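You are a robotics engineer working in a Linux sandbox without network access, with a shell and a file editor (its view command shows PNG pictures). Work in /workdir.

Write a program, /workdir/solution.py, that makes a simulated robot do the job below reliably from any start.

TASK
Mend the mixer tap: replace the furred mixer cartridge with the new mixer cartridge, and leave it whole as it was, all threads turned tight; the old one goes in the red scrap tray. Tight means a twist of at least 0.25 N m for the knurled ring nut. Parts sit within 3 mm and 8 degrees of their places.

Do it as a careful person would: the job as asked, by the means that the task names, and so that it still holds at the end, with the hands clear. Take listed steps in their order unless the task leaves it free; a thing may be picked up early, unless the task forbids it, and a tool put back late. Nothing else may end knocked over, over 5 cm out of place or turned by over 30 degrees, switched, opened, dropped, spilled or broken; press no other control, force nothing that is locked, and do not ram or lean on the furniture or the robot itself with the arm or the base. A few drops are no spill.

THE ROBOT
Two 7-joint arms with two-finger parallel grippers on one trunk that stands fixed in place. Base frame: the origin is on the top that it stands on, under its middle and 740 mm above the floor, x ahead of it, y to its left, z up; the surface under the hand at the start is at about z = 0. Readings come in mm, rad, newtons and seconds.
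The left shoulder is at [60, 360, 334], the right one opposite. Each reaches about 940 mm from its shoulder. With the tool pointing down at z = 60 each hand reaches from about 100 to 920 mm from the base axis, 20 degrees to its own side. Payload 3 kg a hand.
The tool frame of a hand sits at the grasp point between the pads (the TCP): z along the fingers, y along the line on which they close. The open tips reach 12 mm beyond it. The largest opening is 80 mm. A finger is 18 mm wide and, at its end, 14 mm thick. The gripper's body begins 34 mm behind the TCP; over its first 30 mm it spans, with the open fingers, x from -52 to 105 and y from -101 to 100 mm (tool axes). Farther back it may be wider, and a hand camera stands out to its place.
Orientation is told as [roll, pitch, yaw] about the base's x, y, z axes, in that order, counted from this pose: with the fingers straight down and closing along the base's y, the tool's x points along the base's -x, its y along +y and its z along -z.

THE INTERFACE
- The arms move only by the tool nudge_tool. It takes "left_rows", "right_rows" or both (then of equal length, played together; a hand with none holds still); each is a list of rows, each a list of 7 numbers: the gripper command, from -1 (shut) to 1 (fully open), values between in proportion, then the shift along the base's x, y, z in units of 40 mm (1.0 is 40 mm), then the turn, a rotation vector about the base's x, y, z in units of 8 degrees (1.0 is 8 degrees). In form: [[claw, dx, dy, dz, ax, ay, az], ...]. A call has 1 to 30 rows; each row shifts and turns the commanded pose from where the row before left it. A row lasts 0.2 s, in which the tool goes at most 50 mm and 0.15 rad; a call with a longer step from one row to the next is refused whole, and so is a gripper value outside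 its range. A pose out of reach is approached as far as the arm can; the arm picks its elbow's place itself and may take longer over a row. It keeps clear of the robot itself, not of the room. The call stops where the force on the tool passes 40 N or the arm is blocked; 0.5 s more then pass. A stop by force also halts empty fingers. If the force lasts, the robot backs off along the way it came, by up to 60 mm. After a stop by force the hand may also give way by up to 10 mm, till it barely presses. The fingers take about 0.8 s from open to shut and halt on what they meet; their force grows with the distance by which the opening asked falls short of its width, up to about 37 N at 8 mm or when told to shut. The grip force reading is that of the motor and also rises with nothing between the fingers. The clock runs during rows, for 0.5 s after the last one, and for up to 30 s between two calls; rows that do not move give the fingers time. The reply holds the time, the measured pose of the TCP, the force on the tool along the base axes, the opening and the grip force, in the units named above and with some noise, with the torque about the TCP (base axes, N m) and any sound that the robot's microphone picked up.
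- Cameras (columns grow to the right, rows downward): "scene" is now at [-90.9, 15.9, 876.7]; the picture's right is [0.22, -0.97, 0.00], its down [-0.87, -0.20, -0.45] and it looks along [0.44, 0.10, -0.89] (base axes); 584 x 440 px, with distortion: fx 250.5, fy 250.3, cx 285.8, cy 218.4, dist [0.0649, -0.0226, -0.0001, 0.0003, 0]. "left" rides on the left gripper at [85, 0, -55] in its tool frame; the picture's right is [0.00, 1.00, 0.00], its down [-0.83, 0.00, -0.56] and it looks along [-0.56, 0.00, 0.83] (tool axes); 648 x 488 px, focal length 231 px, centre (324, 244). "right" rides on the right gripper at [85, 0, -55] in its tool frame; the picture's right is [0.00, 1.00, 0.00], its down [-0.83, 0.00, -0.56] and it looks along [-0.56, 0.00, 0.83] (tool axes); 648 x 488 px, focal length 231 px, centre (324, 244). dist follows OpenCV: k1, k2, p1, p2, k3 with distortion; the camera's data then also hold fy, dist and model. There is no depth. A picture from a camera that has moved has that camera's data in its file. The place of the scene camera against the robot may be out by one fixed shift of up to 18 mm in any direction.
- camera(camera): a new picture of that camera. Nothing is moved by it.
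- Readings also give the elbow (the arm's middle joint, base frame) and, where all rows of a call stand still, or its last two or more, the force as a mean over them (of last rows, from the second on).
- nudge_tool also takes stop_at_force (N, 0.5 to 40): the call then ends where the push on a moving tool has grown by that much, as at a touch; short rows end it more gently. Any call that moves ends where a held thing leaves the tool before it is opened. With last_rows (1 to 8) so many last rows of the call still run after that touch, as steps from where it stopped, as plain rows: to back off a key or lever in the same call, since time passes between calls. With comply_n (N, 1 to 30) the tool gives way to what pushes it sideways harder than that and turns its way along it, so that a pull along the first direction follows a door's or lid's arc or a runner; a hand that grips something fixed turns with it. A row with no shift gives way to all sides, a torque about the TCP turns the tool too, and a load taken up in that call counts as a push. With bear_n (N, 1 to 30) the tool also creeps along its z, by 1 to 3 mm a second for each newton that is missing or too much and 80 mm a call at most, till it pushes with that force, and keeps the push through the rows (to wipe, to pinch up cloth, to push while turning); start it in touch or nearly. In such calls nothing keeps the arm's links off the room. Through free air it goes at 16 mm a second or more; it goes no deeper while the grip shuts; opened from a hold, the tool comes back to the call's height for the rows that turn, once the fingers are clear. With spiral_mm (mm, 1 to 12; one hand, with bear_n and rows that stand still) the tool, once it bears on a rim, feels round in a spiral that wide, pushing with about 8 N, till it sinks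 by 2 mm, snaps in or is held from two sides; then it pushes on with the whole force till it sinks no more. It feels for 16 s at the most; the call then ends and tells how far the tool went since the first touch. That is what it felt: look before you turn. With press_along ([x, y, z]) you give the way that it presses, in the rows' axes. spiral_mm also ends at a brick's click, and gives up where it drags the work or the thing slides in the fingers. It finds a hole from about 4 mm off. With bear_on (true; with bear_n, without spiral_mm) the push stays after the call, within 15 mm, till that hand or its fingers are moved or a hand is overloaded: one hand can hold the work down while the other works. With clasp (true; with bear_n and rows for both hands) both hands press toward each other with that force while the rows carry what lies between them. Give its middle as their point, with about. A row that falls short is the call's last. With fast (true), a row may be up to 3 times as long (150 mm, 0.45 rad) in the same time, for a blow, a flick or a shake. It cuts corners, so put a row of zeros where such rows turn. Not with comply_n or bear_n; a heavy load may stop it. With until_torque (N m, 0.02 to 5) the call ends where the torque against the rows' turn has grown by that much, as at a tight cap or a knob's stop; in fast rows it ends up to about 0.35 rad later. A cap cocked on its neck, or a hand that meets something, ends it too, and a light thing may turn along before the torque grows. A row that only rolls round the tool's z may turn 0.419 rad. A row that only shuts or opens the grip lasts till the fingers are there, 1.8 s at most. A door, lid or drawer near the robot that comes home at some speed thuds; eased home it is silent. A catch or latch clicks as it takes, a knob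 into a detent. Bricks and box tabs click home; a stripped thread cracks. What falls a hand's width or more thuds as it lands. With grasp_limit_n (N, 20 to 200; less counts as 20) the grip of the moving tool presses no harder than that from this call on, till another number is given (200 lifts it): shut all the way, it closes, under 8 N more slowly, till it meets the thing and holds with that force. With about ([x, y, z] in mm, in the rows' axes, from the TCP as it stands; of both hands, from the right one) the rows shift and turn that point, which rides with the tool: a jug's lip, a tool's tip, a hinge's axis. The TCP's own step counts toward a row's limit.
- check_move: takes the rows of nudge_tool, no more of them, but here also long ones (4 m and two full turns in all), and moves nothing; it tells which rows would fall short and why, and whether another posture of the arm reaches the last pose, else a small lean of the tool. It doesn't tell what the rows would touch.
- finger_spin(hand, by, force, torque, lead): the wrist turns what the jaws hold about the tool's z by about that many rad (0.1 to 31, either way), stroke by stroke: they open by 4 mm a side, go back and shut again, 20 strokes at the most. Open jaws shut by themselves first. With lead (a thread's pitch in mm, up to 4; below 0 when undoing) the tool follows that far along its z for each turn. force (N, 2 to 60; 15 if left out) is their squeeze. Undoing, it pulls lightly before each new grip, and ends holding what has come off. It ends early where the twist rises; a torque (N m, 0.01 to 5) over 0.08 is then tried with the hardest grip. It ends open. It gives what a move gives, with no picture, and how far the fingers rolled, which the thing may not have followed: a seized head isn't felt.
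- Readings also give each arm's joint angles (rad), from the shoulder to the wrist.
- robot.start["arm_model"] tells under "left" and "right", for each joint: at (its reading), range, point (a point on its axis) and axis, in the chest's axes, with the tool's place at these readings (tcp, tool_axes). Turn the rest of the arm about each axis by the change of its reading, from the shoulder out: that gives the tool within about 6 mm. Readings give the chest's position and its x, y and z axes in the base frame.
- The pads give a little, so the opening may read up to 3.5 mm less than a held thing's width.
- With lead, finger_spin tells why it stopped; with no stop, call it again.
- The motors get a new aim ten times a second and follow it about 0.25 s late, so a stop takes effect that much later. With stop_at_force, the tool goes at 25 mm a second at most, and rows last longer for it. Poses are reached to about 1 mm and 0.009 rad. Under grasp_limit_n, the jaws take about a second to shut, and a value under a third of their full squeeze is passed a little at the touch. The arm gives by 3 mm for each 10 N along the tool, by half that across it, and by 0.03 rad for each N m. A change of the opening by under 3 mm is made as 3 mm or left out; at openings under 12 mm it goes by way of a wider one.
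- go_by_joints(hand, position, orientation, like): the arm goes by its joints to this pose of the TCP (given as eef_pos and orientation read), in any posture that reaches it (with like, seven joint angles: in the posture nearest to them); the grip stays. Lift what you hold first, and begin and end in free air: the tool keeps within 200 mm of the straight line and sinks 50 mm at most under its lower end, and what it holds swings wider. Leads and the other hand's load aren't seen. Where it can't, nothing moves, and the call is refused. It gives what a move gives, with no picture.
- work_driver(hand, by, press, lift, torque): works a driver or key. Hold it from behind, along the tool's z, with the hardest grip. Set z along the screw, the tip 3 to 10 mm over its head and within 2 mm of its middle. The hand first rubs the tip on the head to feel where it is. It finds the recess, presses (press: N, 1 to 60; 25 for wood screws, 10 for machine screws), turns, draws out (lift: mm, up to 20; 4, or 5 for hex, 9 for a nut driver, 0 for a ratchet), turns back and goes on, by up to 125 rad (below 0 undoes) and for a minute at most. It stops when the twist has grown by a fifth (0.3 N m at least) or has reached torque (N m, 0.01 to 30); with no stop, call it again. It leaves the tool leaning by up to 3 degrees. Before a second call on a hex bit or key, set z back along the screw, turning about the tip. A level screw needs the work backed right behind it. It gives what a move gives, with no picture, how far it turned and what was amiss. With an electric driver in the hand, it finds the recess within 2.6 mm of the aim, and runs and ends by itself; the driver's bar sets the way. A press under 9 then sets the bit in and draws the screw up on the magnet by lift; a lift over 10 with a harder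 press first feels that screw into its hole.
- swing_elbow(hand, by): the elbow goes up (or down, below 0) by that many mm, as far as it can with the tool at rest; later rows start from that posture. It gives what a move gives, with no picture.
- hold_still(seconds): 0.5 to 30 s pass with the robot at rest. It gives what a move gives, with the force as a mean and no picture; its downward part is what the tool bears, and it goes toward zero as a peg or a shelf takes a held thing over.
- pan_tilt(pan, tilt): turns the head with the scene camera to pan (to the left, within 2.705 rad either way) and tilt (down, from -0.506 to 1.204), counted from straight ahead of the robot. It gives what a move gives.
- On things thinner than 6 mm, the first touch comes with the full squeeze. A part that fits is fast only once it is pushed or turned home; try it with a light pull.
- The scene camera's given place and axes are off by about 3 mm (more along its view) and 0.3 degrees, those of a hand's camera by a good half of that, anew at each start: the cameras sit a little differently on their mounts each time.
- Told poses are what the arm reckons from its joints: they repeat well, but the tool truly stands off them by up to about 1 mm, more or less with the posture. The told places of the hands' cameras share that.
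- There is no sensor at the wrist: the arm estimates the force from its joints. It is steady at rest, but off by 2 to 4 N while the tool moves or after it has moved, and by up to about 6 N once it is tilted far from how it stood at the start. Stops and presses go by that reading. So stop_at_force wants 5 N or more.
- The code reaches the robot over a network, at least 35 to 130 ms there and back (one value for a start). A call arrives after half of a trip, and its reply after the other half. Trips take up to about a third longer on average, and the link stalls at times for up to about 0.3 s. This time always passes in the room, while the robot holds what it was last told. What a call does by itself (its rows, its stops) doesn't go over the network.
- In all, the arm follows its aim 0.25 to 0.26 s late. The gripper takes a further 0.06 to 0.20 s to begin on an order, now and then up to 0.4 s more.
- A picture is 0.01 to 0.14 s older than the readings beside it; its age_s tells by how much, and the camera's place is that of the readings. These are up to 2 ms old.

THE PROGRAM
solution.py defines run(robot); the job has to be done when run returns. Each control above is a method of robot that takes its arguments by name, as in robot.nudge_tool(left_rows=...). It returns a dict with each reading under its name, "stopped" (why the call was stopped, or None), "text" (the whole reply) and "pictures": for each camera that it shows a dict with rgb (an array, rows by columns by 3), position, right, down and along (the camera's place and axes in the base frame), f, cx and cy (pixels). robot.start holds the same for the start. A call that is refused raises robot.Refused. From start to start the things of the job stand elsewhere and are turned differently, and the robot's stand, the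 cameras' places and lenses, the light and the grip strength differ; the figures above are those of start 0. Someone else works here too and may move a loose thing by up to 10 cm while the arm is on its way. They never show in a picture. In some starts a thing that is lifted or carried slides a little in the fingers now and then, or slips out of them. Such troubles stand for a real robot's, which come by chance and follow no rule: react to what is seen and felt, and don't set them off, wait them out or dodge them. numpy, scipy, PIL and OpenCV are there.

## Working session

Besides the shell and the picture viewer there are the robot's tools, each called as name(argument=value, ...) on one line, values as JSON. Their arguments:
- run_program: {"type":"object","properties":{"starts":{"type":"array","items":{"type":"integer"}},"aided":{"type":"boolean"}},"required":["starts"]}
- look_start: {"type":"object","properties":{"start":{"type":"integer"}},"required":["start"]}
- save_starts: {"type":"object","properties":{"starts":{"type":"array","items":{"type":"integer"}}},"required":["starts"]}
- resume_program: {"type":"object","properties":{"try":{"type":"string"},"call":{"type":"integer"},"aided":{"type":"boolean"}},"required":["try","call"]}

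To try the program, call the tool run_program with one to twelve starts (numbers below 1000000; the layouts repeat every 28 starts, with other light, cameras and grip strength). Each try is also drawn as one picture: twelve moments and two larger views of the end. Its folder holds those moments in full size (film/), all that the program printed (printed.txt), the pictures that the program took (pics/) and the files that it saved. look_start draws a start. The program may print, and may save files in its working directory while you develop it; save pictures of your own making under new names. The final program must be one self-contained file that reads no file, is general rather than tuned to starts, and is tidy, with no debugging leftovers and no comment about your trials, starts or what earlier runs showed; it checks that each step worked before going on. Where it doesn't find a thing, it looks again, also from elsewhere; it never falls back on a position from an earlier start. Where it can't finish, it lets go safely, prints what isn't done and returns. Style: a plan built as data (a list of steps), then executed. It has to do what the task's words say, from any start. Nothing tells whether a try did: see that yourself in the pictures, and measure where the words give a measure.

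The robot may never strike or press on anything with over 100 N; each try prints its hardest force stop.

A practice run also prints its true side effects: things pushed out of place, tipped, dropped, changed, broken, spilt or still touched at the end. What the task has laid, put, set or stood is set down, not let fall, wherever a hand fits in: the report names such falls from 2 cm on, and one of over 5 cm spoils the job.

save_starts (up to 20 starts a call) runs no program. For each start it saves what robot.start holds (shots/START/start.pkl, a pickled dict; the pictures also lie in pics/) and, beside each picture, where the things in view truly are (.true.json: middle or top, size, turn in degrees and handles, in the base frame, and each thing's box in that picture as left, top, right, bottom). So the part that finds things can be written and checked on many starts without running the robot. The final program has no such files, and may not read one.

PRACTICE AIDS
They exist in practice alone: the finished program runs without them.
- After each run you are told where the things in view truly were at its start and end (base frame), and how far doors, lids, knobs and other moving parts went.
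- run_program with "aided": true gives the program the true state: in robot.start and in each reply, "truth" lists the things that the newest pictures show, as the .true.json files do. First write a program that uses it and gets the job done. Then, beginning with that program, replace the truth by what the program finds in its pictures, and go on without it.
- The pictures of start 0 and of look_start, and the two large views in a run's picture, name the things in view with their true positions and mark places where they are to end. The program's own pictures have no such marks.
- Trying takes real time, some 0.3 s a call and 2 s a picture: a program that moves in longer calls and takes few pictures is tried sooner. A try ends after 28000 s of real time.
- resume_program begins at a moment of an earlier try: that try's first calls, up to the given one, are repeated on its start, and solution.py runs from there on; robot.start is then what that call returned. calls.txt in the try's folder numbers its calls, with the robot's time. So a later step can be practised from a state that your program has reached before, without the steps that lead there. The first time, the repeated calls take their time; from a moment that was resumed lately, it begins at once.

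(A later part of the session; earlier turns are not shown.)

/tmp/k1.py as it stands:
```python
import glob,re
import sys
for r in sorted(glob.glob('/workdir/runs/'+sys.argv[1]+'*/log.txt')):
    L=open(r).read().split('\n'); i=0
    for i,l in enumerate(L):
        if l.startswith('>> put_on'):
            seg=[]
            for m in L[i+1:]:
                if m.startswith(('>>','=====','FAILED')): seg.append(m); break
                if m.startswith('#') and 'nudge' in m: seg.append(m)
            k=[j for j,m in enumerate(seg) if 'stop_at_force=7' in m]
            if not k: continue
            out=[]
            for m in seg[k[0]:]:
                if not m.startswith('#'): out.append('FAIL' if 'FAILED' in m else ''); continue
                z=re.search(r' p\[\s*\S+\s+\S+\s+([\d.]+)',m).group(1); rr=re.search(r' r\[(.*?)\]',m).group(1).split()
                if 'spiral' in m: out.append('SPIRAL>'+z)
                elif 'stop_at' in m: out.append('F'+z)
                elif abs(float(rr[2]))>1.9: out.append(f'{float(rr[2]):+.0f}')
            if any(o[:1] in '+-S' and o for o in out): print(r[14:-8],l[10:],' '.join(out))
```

```bash
cd /workdir; python3 /tmp/k1.py 049; grep -c "CLING=True" runs/049*/log.txt | grep -v ":0"; grep -n "FAILED" runs/049*/log.txt | cut -c1-220; grep -v "^      " runs/049_start1021/log.txt | sed -n '/put the furred/,$p' | grep  "=====\|>>\|FAILED\|examine\|get_to False\|STOP\|check" | cut -c1-200 | head -90
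```

```text
049_start1015 nut F130.9 F130.8 +2 +2 -4 -2 -2 +4 +4 +2 +2 -8 -6 -2 +8 F130.9 SPIRAL>121.5 F121.5 
049_start1019 nut F131.3 F131.2 +2 +2 F122. F122. 
049_start1020 shroud F145.5 F145.5 +2 +2 -4 F123.3 F123.3 
049_start1025 lever F166.7 F166.7 +2 +2 -4 -2 -2 +4 +4 +2 +2 -8 -6 -2 +8 F166.6 SPIRAL>150.1 F150.1 
runs/049_start1015/log.txt:847:FAILED Failure('the lever has left the fingers') ['install:1944', 'put_on:1634', 'hover:1416', 'approach:1119', 'get_to:1109', 'reach:1095', 'push_on:882', 'step:875', 'call:842']
runs/049_start1017/log.txt:739:FAILED Failure('the ring is not to be seen') ['install:1943', 'fetch:1600', 'pick_up:1474', 'line_up:1432', 'sight:1253']
runs/049_start1019/log.txt:485:FAILED Failure('the nut is not to be seen') ['install:1943', 'fetch:1600', 'pick_up:1474', 'line_up:1432', 'sight:1253']
runs/049_start1021/log.txt:335:FAILED Failure('the old cartridge has left the fingers') ['scrap:1931', 'fetch:1600', 'pick_up:1484', 'rise:1437', 'move:891', 'push_on:882', 'step:875', 'call:842']
runs/049_start1021/log.txt:3889:FAILED Failure('the old cartridge is not to be found') ['recover:1854', 'locate:1834']
runs/049_start1021/log.txt:4453:FAILED Failure('no arm can get there') ['recover:1863', 'stand_up:1841', 'pick_up:1471', 'hover:1416', 'approach:1121']
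runs/049_start1021/log.txt:4644:FAILED Failure('no arm can get there') ['recover:1863', 'stand_up:1841', 'pick_up:1471', 'hover:1416', 'approach:1121']
runs/049_start1021/log.txt:4836:FAILED Failure('no arm can get there') ['recover:1863', 'stand_up:1841', 'pick_up:1471', 'hover:1416', 'approach:1121']
runs/049_start1021/log.txt:5026:FAILED Failure('no arm can get there') ['recover:1863', 'stand_up:1841', 'pick_up:1471', 'hover:1416', 'approach:1121']
runs/049_start1021/log.txt:5216:FAILED Failure('no arm can get there') ['recover:1863', 'stand_up:1841', 'pick_up:1471', 'hover:1416', 'approach:1121']
runs/049_start1021/log.txt:5406:FAILED Failure('no arm can get there') ['recover:1863', 'stand_up:1841', 'pick_up:1471', 'hover:1416', 'approach:1121']
runs/049_start1022/log.txt:752:FAILED Failure('the ring is not to be seen') ['install:1943', 'fetch:1600', 'pick_up:1474', 'line_up:1432', 'sight:1253']
runs/049_start1022/log.txt:763:FAILED Failure('no arm can get there') ['install:1943', 'fetch:1600', 'pick_up:1471', 'hover:1416', 'approach:1121']
runs/049_start1025/log.txt:649:FAILED Failure('the shroud is not to be seen') ['install:1943', 'fetch:1600', 'pick_up:1474', 'line_up:1432', 'sight:1253']
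===== put the furred cartridge in the scrap tray
>> pick_up old cartridge
#198 nudge r g0 d[ 0.   0.  33.5] r[0. 0. 0.] n2  -> t351.4 p[232.7  93.2 215.2] o[   0.11   -0.17 -169.88] F[ 1.2 -0.6 -0.5] M0.11 w0.0  STOP stopped in row 2 (right hand): the held thing left the to
FAILED Failure('the old cartridge has left the fingers') ['scrap:1931', 'fetch:1600', 'pick_up:1484', 'rise:1437', 'move:891', 'push_on:882', 'step:875', 'call:842']
>> recover old cartridge
    examine near [232.4 93.1 70.0 h0.0 t0.0] -> [227.7 161.2 37.3 h-48.9 t86.6] up-0.06 score 0.95 37.6s
    examine near [270.0 150.0 0.0 h0.0 t0.0] -> [253.0 134.9 32.0 h155.8 t88.3] up-0.03 score 0.68 31.4s
    examine near [350.0 -120.0 0.0 h0.0 t0.0] -> [340.0 -180.2 22.7 h-153.2 t83.3] up-0.12 score 0.73 38.1s
    examine near [400.0 -230.0 0.0 h0.0 t0.0] -> [352.9 -140.3 21.3 h-32.1 t70.0] up0.34 score 0.59 28.9s
    examine near [480.0 -220.0 0.0 h0.0 t0.0] -> [478.8 -232.1 30.5 h-126.7 t88.8] up-0.02 score 0.67 35.6s
    examine near [200.0 80.0 0.0 h0.0 t0.0] -> [216.9 65.9 19.4 h-161.3 t63.4] up0.45 score 0.98 36.0s
    examine near [270.0 90.0 0.0 h0.0 t0.0] -> [293.1 133.5 21.6 h-136.0 t85.5] up0.08 score 0.79 37.0s
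    examine near [140.0 90.0 0.0 h0.0 t0.0] -> [165.3 107.5 43.3 h-40.0 t63.4] up-0.45 score 0.85 36.7s
    examine near [330.0 90.0 0.0 h0.0 t0.0] -> [411.1 66.9 25.7 h166.4 t87.1] up0.05 score 0.87 36.6s
    examine near [330.0 150.0 0.0 h0.0 t0.0] -> [354.2 114.6 19.8 h56.6 t49.9] up0.64 score 0.79 37.2s
FAILED Failure('the old cartridge is not to be found') ['recover:1854', 'locate:1834']
>> recover old cartridge
    examine near [232.4 93.1 70.0 h0.0 t0.0] -> [232.7 91.7 67.8 h-167.6 t2.2] up1.00 score 0.91 30.5s
    examine near [200.0 190.0 0.0 h0.0 t0.0] -> [254.9 244.2 16.0 h-36.3 t89.8] up-0.00 score 1.56 20.3s
>> pick_up old cartridge
FAILED Failure('no arm can get there') ['recover:1863', 'stand_up:1841', 'pick_up:1471', 'hover:1416', 'approach:1121']
>> recover old cartridge
    examine near [254.9 244.2 0.0 h0.0 t0.0] -> [254.5 244.3 17.3 h-34.8 t88.3] up-0.03 score 1.42 21.6s
>> pick_up old cartridge
FAILED Failure('no arm can get there') ['recover:1863', 'stand_up:1841', 'pick_up:1471', 'hover:1416', 'approach:1121']
>> recover old cartridge
    examine near [254.5 244.3 0.0 h0.0 t0.0] -> [254.9 244.3 16.6 h-31.7 t89.4] up-0.01 score 1.36 22.0s
>> pick_up old cartridge
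FAILED Failure('no arm can get there') ['recover:1863', 'stand_up:1841', 'pick_up:1471', 'hover:1416', 'approach:1121']
>> recover old cartridge
    examine near [254.9 244.3 0.0 h0.0 t0.0] -> [254.3 244.4 16.6 h-119.7 t89.1] up-0.02 score 1.44 18.1s
>> pick_up old cartridge
FAILED Failure('no arm can get there') ['recover:1863', 'stand_up:1841', 'pick_up:1471', 'hover:1416', 'approach:1121']
>> recover old cartridge
    examine near [254.3 244.4 0.0 h0.0 t0.0] -> [254.4 243.9 16.5 h-117.0 t88.9] up-0.02 score 1.40 20.7s
>> pick_up old cartridge
FAILED Failure('no arm can get there') ['recover:1863', 'stand_up:1841', 'pick_up:1471', 'hover:1416', 'approach:1121']
>> recover old cartridge
    examine near [254.4 243.9 0.0 h0.0 t0.0] -> [254.6 244.3 17.2 h-120.4 t88.7] up-0.02 score 1.35 22.2s
>> pick_up old cartridge
FAILED Failure('no arm can get there') ['recover:1863', 'stand_up:1841', 'pick_up:1471', 'hover:1416', 'approach:1121']
```

View /workdir/runs/049_start1021/film.png

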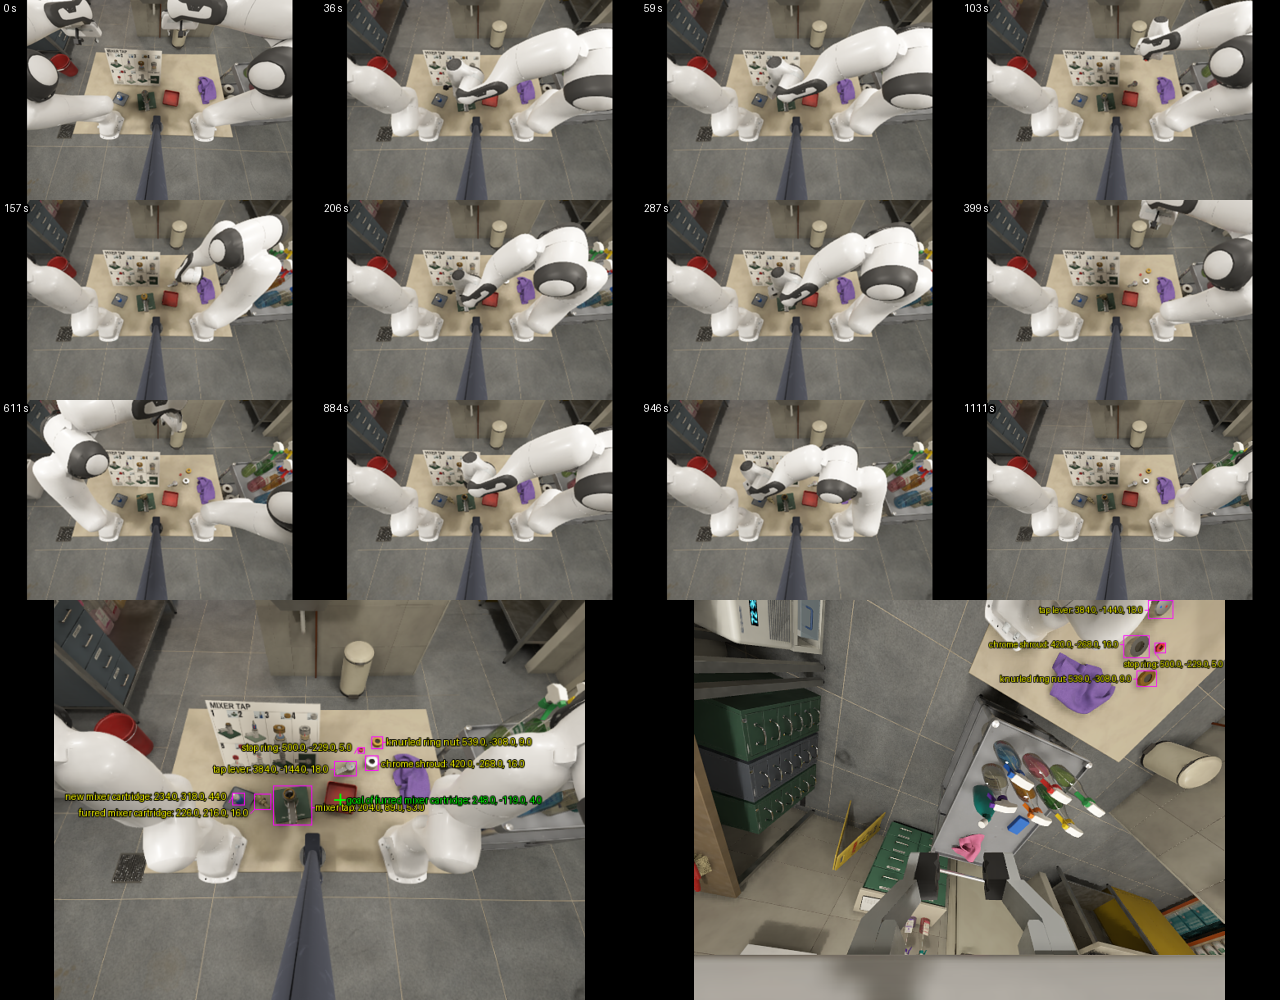

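```bash
cd /workdir && cat dev/st.py; sed -n 95,300p src/a_geometry.py
```

```text
import sys; sys.path.insert(0,'/workdir/dev')
from util import *
from mock import Mock
import time
G=lib(); DEG=G.DEG
np.set_printoptions(precision=2,suppress=True,linewidth=200)
def restore(f):
    S=pickle.load(open(f,'rb')); m=Mock(G,0); m.check_move=lambda **k:{'text':''}
    for h in G.HANDS: m.q[h]=np.array(S['reading'][h+'_joint angles']); m.w[h]=S['reading'][h+'_grip_width']
    job=G.Job(m); job.__dict__.update(S); job.held_width=0 if job.held else None
    return job
def why(job,hand,q,ignore=(),opening=None):
    load=job.load(hand,opening); C,R=G.arm_balls(hand,q,load); out=[]
    o=G.OTHER[hand]
    for n,B in [('trunk',G.TRUNK),('foot',[G.ARM_FOOT[o]]),('post',[G.ARM_POST[o]])]+[(n,G.placed(p,G.THINGS[n].blocks)) for n,p in job.at.items() if n not in ignore]:
        g=[G.block_gap(B,C[:,k:k+1],R[k:k+1]).min() for k in range(len(R))]; out.append((min(g),n,np.argmin(g)))
    g=[G.block_gap([G.ARM_FOOT[hand]],C[:,k:k+1],R[k:k+1]).min() for k in range(G.INNER_BALLS,len(R))]; out.append((min(g),'ownfoot',np.argmin(g)+G.INNER_BALLS))
    out.append((G.ball_gap(C[:,G.INNER_BALLS:],R[G.INNER_BALLS:],C[:,:G.SHOULDER_BALLS],R[:G.SHOULDER_BALLS]).min(),'ownshoulder',0))
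    out.append((G.ball_gap(C,R,*G.arm_balls(o,job.joints(o))).min()-G.ARM_BERTH,'arm',0))
    return ' '.join(f'{n}{g:.0f}/{k}' for g,n,k in sorted(out)[:4])
    return (angle + period / 2) % period - period / 2


def carry(place, points):
    return points @ place[:3, :3].T + place[:3, 3]


FINGERS_DOWN = np.diag([1.0, -1.0, -1.0, 1.0])
ZERO_ORIENTATION = np.diag([-1.0, 1.0, -1.0])


def grasp(height, side=0.0, lean=0.0):
    """Tool pose on a thing's axis; the hand camera is towards the angle `side` from its front."""
    return pose(z=height, heading=side, pitch=lean) @ FINGERS_DOWN


# ----------------------------------------------------------------------------------- arms

SHOULDER = {'left': np.array([60.0, 360.0, 334.0]), 'right': np.array([60.0, -360.0, 334.0])}
MIRROR = {'left': -1, 'right': 1}
UPPER_ARM, ELBOW_OFFSET, FOREARM, WRIST_OFFSET, TOOL = 316.0, 82.5, 384.0, 88.0, 207.0
LINKS = np.array([[0, 0, 0], [0, 0, 0], [ELBOW_OFFSET, 0, UPPER_ARM], [-ELBOW_OFFSET, 0, FOREARM],
                  [0, 0, 0], [-WRIST_OFFSET, 0, 0], [0, 0, TOOL]])
JOINT_MIN = np.array([-2.862, -1.728, -2.862, 0.5, -2.862, -0.576, -3.648])
JOINT_MAX = np.array([2.862, 1.728, 2.862, 3.037, 2.862, 3.124, 2.077])


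def beads(start, end, radius, count):
    """A row of balls (x, y, z, radius)."""
    return [(*centre, radius) for centre in np.linspace(start, end, count)]


LINK_BALLS = [np.array(balls) for balls in (
    beads((0, 0, 0), (0, -75, 0), 56, 3) + beads((0, -40, -70), (0, 0, -150), 58, 2),
    beads((0, 0, 0), (0, 75, 0), 56, 3) + beads((0, 45, 70), (0, 0, 160), 58, 3),
    beads((-82.5, 0, -110), (-40, 30, -30), 56, 3) + beads((0, 0, 0), (0, 58, 0), 55, 2),
    beads((82.5, -58, -384), (0, 0, -290), 56, 4) + [(0, 0, -230, 56)],
    beads((0, 10, -190), (0, 80, -120), 48, 3) + beads((0, 85, -70), (0, 80, 0), 46, 2)
    + [(0, 35, 0, 50)],
    beads((88, -8, 0), (0, 0, 0), 50, 3) + [(0, 0, -38, 45), (0, 0, 45, 45)],
    beads((0, -72, -75), (0, 72, -75), 33, 5) + beads((0, -80, -54), (0, 80, -54), 22, 6)
    + [(0, 0, -122, 46), (-28, 0, -58, 24), (50, 0, -75, 22), (85, 0, -58, 26)])]
SHOULDER_BALLS = sum(len(balls) for balls in LINK_BALLS[:2])
INNER_BALLS = sum(len(balls) for balls in LINK_BALLS[:5])


def link_frames(hand, joints):
    """Axes and origins of the seven links for each row of joint angles; the last is the tool."""
    joints = np.atleast_2d(joints)
    axes, origin = np.eye(3), np.tile(SHOULDER[hand], (len(joints), 1))
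    all_axes, origins = [], []
    for k, link in enumerate(LINKS):
        axes = axes @ (spin(1, joints[:, k]) if k % 2 else spin(2, MIRROR[hand] * joints[:, k]))
        origin = origin + axes @ link
        all_axes.append(axes)
        origins.append(origin)
    return np.stack(all_axes, 1), np.stack(origins, 1)


def tool_pose(hand, joints):
    axes, origins = link_frames(hand, joints)
    result = pose(*origins[0, -1])
    result[:3, :3] = axes[0, -1]
    return result


def arm_balls(hand, joints, load=()):
    """Centres and radii of balls that cover the arm, and of the extra ones at the tool."""
    axes, origins = link_frames(hand, joints)
    groups = [(k, balls * (1, MIRROR[hand], 1, 1)) for k, balls in enumerate(LINK_BALLS)]
    groups.append((6, np.reshape(load, (-1, 4))))
    centres = [origins[:, k, None] + balls[:, :3] @ axes[:, k].transpose(0, 2, 1)
               for k, balls in groups]
    return np.concatenate(centres, 1), np.concatenate([balls[:, 3] for _, balls in groups])


def joint_room(joints):
    return np.minimum(joints - JOINT_MIN, JOINT_MAX - joints).min(-1)


def angle_about(a, b, axis):
    return np.arctan2((np.cross(a, b) * axis).sum(-1), (a * b).sum(-1))


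def postures(hand, target):
    """Joint angles that give the tool pose: one row per solution and angle of the last joint."""
    mirror, tool_z = MIRROR[hand], target[:3, 2]
    q7 = np.arange(JOINT_MIN[6], JOINT_MAX[6], 0.025)
    wrist_x, axis6 = (target[:3, :3] @ spin(2, -mirror * q7))[:, :, :2].transpose(2, 0, 1)
    wrist = target[:3, 3] - TOOL * tool_z + WRIST_OFFSET * wrist_x - SHOULDER[hand]
    span = np.linalg.norm(wrist, axis=1, keepdims=True)
    line = wrist / span
    upper, fore = np.hypot(UPPER_ARM, ELBOW_OFFSET), np.hypot(FOREARM, ELBOW_OFFSET)
    found = []
    with np.errstate(invalid='ignore'):
        at_shoulder = (np.arccos((upper ** 2 + span ** 2 - fore ** 2) / (2 * upper * span))
                       + np.arctan2(ELBOW_OFFSET, UPPER_ARM))
        at_wrist = (np.arccos((fore ** 2 + span ** 2 - upper ** 2) / (2 * fore * span))
                    + np.arctan2(ELBOW_OFFSET, FOREARM))
        along_x, along_z = (line * wrist_x).sum(1, keepdims=True), line @ tool_z[:, None]
        for wrist_sign in (1, -1):
            q6 = (np.arctan2(-along_x, along_z)
                  + wrist_sign * np.arccos(np.cos(at_wrist) / np.hypot(along_x, along_z)))
            axis5 = np.cos(q6) * tool_z - np.sin(q6) * wrist_x
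            outward = (line * np.cos(at_wrist) - axis5) / np.sin(at_wrist)
            axis3 = line * np.cos(at_shoulder) + outward * np.sin(at_shoulder)
            axis4 = np.cross(outward, line)
            for sign in (1, -1):
                q1 = np.arctan2(sign * axis3[:, 1], sign * axis3[:, 0])
                axis2 = spin(2, q1)[:, :, 1]
                found.append(np.column_stack([
                    mirror * q1, sign * np.arccos(axis3[:, 2]),
                    mirror * angle_about(axis2, axis4, axis3), at_shoulder + at_wrist,
                    mirror * angle_about(axis4, axis6, axis5), wrap(q6 - 1.3) + 1.3, q7]))
        found = np.concatenate(found)
        return found[joint_room(found) > 0.1]


def follow(hand, joints, step, parts=6):
    """The postures that the arm passes when the tool makes a straight step (shift and turn)."""
    units = np.array([1e-3] * 3 + [1.0] * 3)
    start, passed = tool_pose(hand, joints), [np.array(joints, float)]
    for share in np.arange(1, parts + 1) / parts:
        goal, now = stepped(start, np.asarray(step) * share), passed[-1]
        for _ in range(3):
            axes, origins = (item[0] for item in link_frames(hand, now))
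            hinges = np.array([axes[k, :, 1] if k % 2 else MIRROR[hand] * axes[k, :, 2]
                               for k in range(7)])
            levers = origins[6] - np.vstack([SHOULDER[hand], origins[:6]])
            jacobian = np.hstack([np.cross(hinges, levers), hinges]) * units
            error = difference(tool_pose(hand, now), goal) * units
            now = now + jacobian @ np.linalg.solve(jacobian.T @ jacobian + 1e-5 * np.eye(6), error)
        passed.append(now)
    return np.array(passed)


# ------------------------------------------------------------------------------ obstacles

def block(centre, half, radius=0.0, pitch=0.0):
    """A box that is grown by a radius."""
    return pose(*centre, pitch=pitch), np.array(half, float), radius


def column(radius, height):
    return block((0, 0, height / 2), (0.6 * radius, 0.6 * radius, height / 2 - 0.2 * radius),
                 0.4 * radius)


def placed(place, blocks):
    return [(place @ frame, half, radius) for frame, half, radius in blocks]


def block_gap(blocks, centres, radii, far=80.0):
    """For each posture, the least gap between its balls and the blocks, up to `far`."""
    gap = np.full(len(centres), far)
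    low, high = centres.min(0) - radii[:, None], centres.max(0) + radii[:, None]
    for frame, half, radius in blocks:
        middle, reach = frame[:3, 3], np.abs(frame[:3, :3]) @ half + radius + far
        near = ((low < middle + reach) & (high > middle - reach)).all(1)
        if near.any():
            beyond = np.abs((centres[:, near] - middle) @ frame[:3, :3]) - half
            outside = np.linalg.norm(np.maximum(beyond, 0), axis=-1)
            distance = outside + np.minimum(beyond.max(-1), 0)
            gap = np.minimum(gap, (distance - radius - radii[near]).min(-1))
    return gap


def ball_gap(centres, radii, other_centres, other_radii):
    squares = ((centres ** 2).sum(-1)[:, :, None] + (other_centres ** 2).sum(-1)[:, None]
               - 2 * centres @ other_centres.transpose(0, 2, 1))
    return (np.sqrt(np.maximum(squares, 0)) - radii[:, None] - other_radii).min((1, 2))


TRUNK = [block((-80, 0, 475), (0, 0, 385), 12, pitch=-0.197), block((-100, 0, 880), (0, 0, 0), 80),
         column(50, 80), block((-12, 0, 98), (83, 20, 13), 5)]
ARM_FOOT = {hand: block((33, SHOULDER[hand][1], 60), (92, 60, 45), 37) for hand in HANDS}
ARM_POST = {hand: block((60, SHOULDER[hand][1], 240), (0, 0, 100), 60) for hand in HANDS}
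ROOM = [block((-1000, 0, 0), (520, 2000, 450)), block((0, 1200, 0), (2000, 500, 450)),
        block((0, -1200, 0), (2000, 500, 450))]
ARM_BERTH = 22.0  # the robot keeps its arms this much farther apart than from its body


def robot_gap(hand, centres, radii, other_joints=None):
    """Gap between an arm's balls and the rest of the robot."""
    outer = centres[:, INNER_BALLS:], radii[INNER_BALLS:]
    gaps = [block_gap(TRUNK + [ARM_FOOT[OTHER[hand]], ARM_POST[OTHER[hand]]], centres, radii),
            block_gap([ARM_FOOT[hand]], *outer),
            ball_gap(*outer, centres[:, :SHOULDER_BALLS], radii[:SHOULDER_BALLS])]
    if other_joints is not None:
        gaps.append(ball_gap(centres, radii, *arm_balls(OTHER[hand], other_joints)) - ARM_BERTH)
    return np.min(gaps, 0)


def awkwardness(joints):
    """How far postures are from the plain one with the elbow up and the joints well in range."""
    return (10 * np.abs(joints[..., 2]) + 8 * np.abs(joints[..., 4])
            + 25 * np.maximum(0, -0.6 - joints[..., 1])
            + 80 * np.maximum(0, 0.35 - joint_room(joints)))


def between(start, end, step=0.04):
    """The postures on the straight way, by the joints, from one to another."""
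    return np.linspace(start, end, int(np.abs(end - start).max() / step) + 2)


def joint_distance(a, b):
```

```bash
cd /workdir && ls && ls src dev && wc -l src/*.py && cat build.sh && cat dev/st.py
```

```text
__pycache__
build.sh
data
dev
m0.png
m1.png
pics
runs
shots
solution.py
src
start0
summ.py
dev:
base.py
e1.py
e10.py
e11.py
e12.py
e2.py
e3.py
e4.py
e5.py
e6.py
e7.py
e8.py
e9.py
ed.py
kin.py
lg.sh
mock.py
mont.py
p1.py
plan.py
pv.py
rel.sh
slides.py
st.py
t1.py
t10.py
t11.py
t12.py
t2.py
t20.py
t21.py
t22.py
t3.py
t30.py
t31.py
t32.py
t33.py
t34.py
t4.py
t40.py
t41.py
t42.py
t43.py
t44.py
t45.py
t46.py
t47.py
t48.py
t49.py
t5.py
t50.py
t6.py
t7.py
t8.py
t9.py
tl.sh
truth.py
unused.py
util.py
x.sh
x_cling.py
x_drops.py
x_meet.py
x_rel.py
x_rel2.py
x_slip.py
x_survey.py
x_under.py
z_debug.py

src:
a_geometry.py
b1_things.py
b2_vision.py
c_rig.py
d_bench.py
e_fitter.py
f_rescue.py
g_job.py
   368 src/a_geometry.py
   188 src/b1_things.py
   244 src/b2_vision.py
   321 src/c_rig.py
   208 src/d_bench.py
   333 src/e_fitter.py
   203 src/f_rescue.py
   224 src/g_job.py
  2089 total
#!/bin/sh
cd /workdir; cat src/*.py > solution.py; [ "$1" = final ] || cat dev/z_debug.py >> solution.py
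python3 -m py_compile solution.py && wc -l solution.py
import sys; sys.path.insert(0,'/workdir/dev')
from util import *
from mock import Mock
import time
G=lib(); DEG=G.DEG
np.set_printoptions(precision=2,suppress=True,linewidth=200)
def restore(f):
    S=pickle.load(open(f,'rb')); m=Mock(G,0); m.check_move=lambda **k:{'text':''}
    for h in G.HANDS: m.q[h]=np.array(S['reading'][h+'_joint angles']); m.w[h]=S['reading'][h+'_grip_width']
    job=G.Job(m); job.__dict__.update(S); job.held_width=0 if job.held else None
    return job
def why(job,hand,q,ignore=(),opening=None):
    load=job.load(hand,opening); C,R=G.arm_balls(hand,q,load); out=[]
    o=G.OTHER[hand]
    for n,B in [('trunk',G.TRUNK),('foot',[G.ARM_FOOT[o]]),('post',[G.ARM_POST[o]])]+[(n,G.placed(p,G.THINGS[n].blocks)) for n,p in job.at.items() if n not in ignore]:
        g=[G.block_gap(B,C[:,k:k+1],R[k:k+1]).min() for k in range(len(R))]; out.append((min(g),n,np.argmin(g)))
    g=[G.block_gap([G.ARM_FOOT[hand]],C[:,k:k+1],R[k:k+1]).min() for k in range(G.INNER_BALLS,len(R))]; out.append((min(g),'ownfoot',np.argmin(g)+G.INNER_BALLS))
    out.append((G.ball_gap(C[:,G.INNER_BALLS:],R[G.INNER_BALLS:],C[:,:G.SHOULDER_BALLS],R[:G.SHOULDER_BALLS]).min(),'ownshoulder',0))
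    out.append((G.ball_gap(C,R,*G.arm_balls(o,job.joints(o))).min()-G.ARM_BERTH,'arm',0))
    return ' '.join(f'{n}{g:.0f}/{k}' for g,n,k in sorted(out)[:4])
```

```bash
cd /workdir && cat src/f_rescue.py
```

```text
# --------------------------------------------------------------------------------- mishaps

MEETING = pose(450, 0, 480)  # where a part goes from one hand to the other
SURE_MATCH, LEAST_MATCH = 1.28, 1.08
TILTS = [twisted((0, 0, 0, *angle * unit(k * 30 * DEG)))
         for angle in (0.3, 0.6, 0.85) for k in range(12)]


def best_of(fits):
    return max(fits, key=lambda fit: fit[1])


def rests(name):
    """The ways in which a part can lie on the table; each is a list of poses, turned all round."""
    part = THINGS[name]
    for roll, pitch in ((0, 0), *part.lies):
        place = grounded(name, pose(pitch=pitch * DEG) @ twisted((0, 0, 0, roll * DEG, 0, 0)))
        count = 24 if name == 'lever' or abs(roll) == 90 else 6 if part.period else 1
        yield [pose(heading=k * 15 * DEG) @ place for k in range(count)]


def fallen_grasps(name, place):
    """The ways to take a part as it lies, as options for a stance."""
    part, flip, lever = THINGS[name], overturned(name), name == 'lever'
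    if place[2, 2] > 0.7:
        return grasps(name, (*LEANS, 60, -60))
    if place[2, 2] < -0.7:
        height, sides = part.grip_height, part.sides
        if lever:
            height, sides = 25, [middle + k * 20 for middle in (90, 270) for k in range(-3, 4)]
        holds = [(flip @ grasp(height, side * DEG, lean * DEG),
                  -abs(lean) - 20 * abs(np.cos(side * DEG))) for side in sides for lean in LEANS]
    else:
        # On its side it is taken across its waist, the hand leaning to the end that will be on top.
        end = flip if lever else np.eye(4)
        leans, rolls = ((70, 80), (0,)) if lever else ((40, 55, 70, 80, 90), (0, -20, 20))
        waist, up = carry(end, np.array([0, 0, part.waist[0]]))[2], (place @ end)[2]
        side = np.arctan2(-up[1], -up[0])
        holds = [(end @ grasp(waist, side + roll * DEG, -lean * DEG) @ pose(z=-5, heading=turn),
                  -abs(lean - 70) - 2 * abs(roll) - 25 * turn)
                 for lean, roll, turn in product(leans, rolls, (0, np.pi))]
    return [(hand, hold, bonus) for hand in HANDS for hold, bonus in holds]


class Rescuer(Fitter):
    """Finding what has been moved or has fallen, and standing it up again."""

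    def get_clear(self):
        """Open empty fingers, and draw low hands straight up."""
        for hand in HANDS:
            if not self.opening[hand] and not (self.held and hand == self.holder):
                self.grip(hand, self.width(hand) + 24)
            tool = self.tool(hand)
            over_tap = 'tap' in self.at and apart(tool, self.at['tap']) < 130
            self.rise(hand, HOVER if over_tap else RISE + 20)

    def lower_and_open(self):
        """Put the held part down on whatever is below it."""
        self.touch_down(self.holder, 0)
        self.let_go(self.tool(self.holder) @ self.in_hand)

    def in_tray(self, name):
        middle = carry(np.linalg.inv(self.at['scrap tray']) @ self.at[name], np.array([0, 0, 30]))
        return np.abs(middle[:2]).max() < 55 and middle[2] < 45

    def hand_over(self, holds):
        """Pass the held part to the other hand, which takes its far end with crossed fingers."""
        name, giver, taker = self.held, self.holder, OTHER[self.holder]
        hold = min(holds, key=lambda hold: abs((self.in_hand @ hold)[1, 1]))
        level, plans = MEETING @ twisted((0, 0, 0, -MIRROR[giver] * np.pi / 2, 0, 0)), []
        for roll in np.arange(15, 360, 30) * DEG:
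            give = level @ pose(heading=roll)
            both = postures(giver, give), postures(taker, give @ self.in_hand @ hold @ pose(z=-150))
            if all(map(len, both)):
                plans.append([joints[awkwardness(joints).argmin()] for joints in both])
        ours, theirs = min(plans, key=lambda plan: awkwardness(np.array(plan)).sum())
        self.grip(taker, open_width(name))
        if not (self.rest(taker) and self.travel(giver, ours) and self.travel(taker, theirs)):
            raise Failure('the hands cannot meet')
        self.move(taker, self.tool(giver) @ self.in_hand @ hold @ pose(z=-70))
        self.sight_held(self.look(taker))
        place = self.tool(giver) @ self.in_hand
        try:
            self.move(taker, place @ hold @ pose(z=-40), 1)
            self.step(taker, difference(self.tool(taker), place @ hold), 4, stop_at_force=9)
            if not alike(self.tool(taker), place @ hold, 4):
                raise Failure(f'the other hand does not get round the {name}')
            self.shut_on(taker, name)
            self.hold(taker, name, place)
        finally:
            empty = OTHER[self.holder]
            self.grip(empty, open_width(name))
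            self.push_on(empty, -150 * self.tool(empty)[:3, 2])
        self.rest(empty)

    def best_match(self, name, views, guesses, extent):
        """The pose near one of the guesses that fits the pictures best, and how well it does."""
        part, fits = THINGS[name], [(guesses[0], 0.0)]
        blocks, centres = self.blocks() if extent else [], np.array(part.balls)[None, :, :3]
        found = [search(views, part, guess, extent, 0, True) for guess in guesses]
        free = [guess for guess, _ in sorted(found, key=lambda fit: -fit[1])
                if block_gap(blocks, carry(guess, centres), np.full(len(part.balls), 2)) > 0]
        for guess in free[:5]:
            place, _, quality = fit_edges(views, part.edges, guess, (4, 4, 4, 0.08, 0.08, 0.15),
                                          (6, 4, 2, 1.5))
            if quality:
                outlines = [view.outline(part.edges, place)[0] for view in views]
                looks = [likeness(view, part, place, np.zeros((1, 3)), 1, outline)
                         for view, outline in zip(views, outlines)]
                fits.append((place, quality + np.mean(looks)))
        return best_of(fits)

    def match(self, name, views, near, extent):
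        """Try every way in which a part may lie round a place: flat, leaning, or on the tap."""
        part, tap, fits = THINGS[name], self.at['tap'], []
        for turns in rests(name):
            guesses = [pose(*near[:2, 3], z) @ rest for rest in turns for z in (2, 14)]
            fits.append(self.best_match(name, views, guesses, extent))
        if best_of(fits)[1] < SURE_MATCH:
            for flat, _ in fits[:4]:
                guesses = [pose(*near[:2, 3], 4) @ grounded(name, tilt @ flat) for tilt in TILTS]
                fits.append(self.best_match(name, views, guesses, extent))
        if apart(near, tap) < 60:
            guesses = [pose(*tap[:2, 3], z, heading_of(self.astray[name]))
                       for z in np.arange(part.seat, part.mouth + 5, 4)]
            fits.append(self.best_match(name, views, guesses, 0))
        return best_of(fits)

    def examine(self, name, near, extent):
        """Look for a part round a place from three sides; return its pose and how well it fits."""
        views = []
        for _ in range(3):
            eyes = [view.frame[:3, 3] - near[:3, 3] for view in views]
            with suppress(Failure):
                views.append(self.view_from(near, lambda eye: 1 + min(
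                    [np.linalg.norm(eye - other) for other in eyes] + [200]) / 3))
        return self.match(name, views, near, extent) if len(views) > 1 else (near, 0.0)

    def suspects(self, lost):
        """Where a part may lie: where it was lost, where the head sees a change or cannot see."""
        yield pose(*lost[:2, 3], 70 * (apart(lost, self.at['tap']) < 60))
        view, points = self.overview(), CELLS[self.table_top > 0] + (0, 0, 12)
        change = np.abs(cv2.GaussianBlur(view.light - self.first_view.light, (0, 0), 1.2)).max(-1)
        change = view.sample(change, view.project(points))
        covers = self.blocks(('scrap tray', 'tap'))[len(ROOM):] + placed(
            self.at['tap'], [column(28, 165), block((70, 0, 110), (50, 17, 60))])
        open_to_view = view.in_sight(points, view.arms + covers + TRUNK[:1])
        worth = np.where(open_to_view, 2 * ramp(change, 0.1, 0.35), 0.8)
        worth -= np.linalg.norm(points[:, :2] - lost[:2, 3], axis=1) / 400
        worth[block_gap(self.blocks() + TRUNK, points[:, None] + (0, 0, 8), np.zeros(1)) < 5] = 0
        while worth.max() > 0:
            point = points[worth.argmax()]
            worth[np.linalg.norm(points - point, axis=1) < 60] = 0
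            yield pose(*point[:2])

    def locate(self, name):
        """Find a part that has gone astray."""
        self.at.pop(name, None)
        self.mounted = [other for other in self.mounted if other != name]
        best = None, LEAST_MATCH
        for near in islice(self.suspects(self.astray[name]), 10):
            fit = self.examine(name, near, 50)
            if LEAST_MATCH - 0.1 < fit[1] < SURE_MATCH:
                nearer = pose(*middle_of(name, fit[0])[:2], 70 * on_tap(fit[0]))
                fit = self.examine(name, nearer, 25)
            best = best_of([best, fit])
            if best[1] > SURE_MATCH:
                break
        if best[0] is None:
            raise Failure(f'the {name} is not to be found')
        place = best[0] @ overturned(name) if name == 'ring' and best[0][2, 2] < 0 else best[0]
        self.at[name] = self.astray[name] = place
        self.mounted += [name] * on_tap(place)
        self.lug_seen &= name != 'new cartridge' or name in self.mounted

    def stand_up(self, name):
        self.pick_up(name, fallen_grasps(name, self.at[name]))
        if self.in_hand[2, 2] > 0.7:
            self.hand_over([hold for _, hold, _ in grasps(name, LEANS[:1])])
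        self.park()

    def recover(self, name):
        """Find a thing again; a fallen part is stood on the table."""
        if not isinstance(THINGS[name], Part):
            if not any(self.spot(name, view) for view in chain([self.overview()], self.lookouts())):
                raise Failure(f'the {name} is not to be found')
            del self.astray[name]
        for _ in range(4):
            if name in self.astray:
                self.locate(name)
                place = self.at[name]
                if name in self.mounted:
                    del self.astray[name]
                elif stands(place) and place[2, 3] < TRAY_FLOOR + 2.5:
                    height = TRAY_FLOOR * (place[2, 3] > TRAY_FLOOR / 2)
                    self.at[name] = pose(*place[:2, 3], height, heading_of(place))
                    del self.astray[name]
                else:
                    self.stand_up(name)
        if name in self.astray:
            raise Failure(f'the {name} does not come to stand')
```

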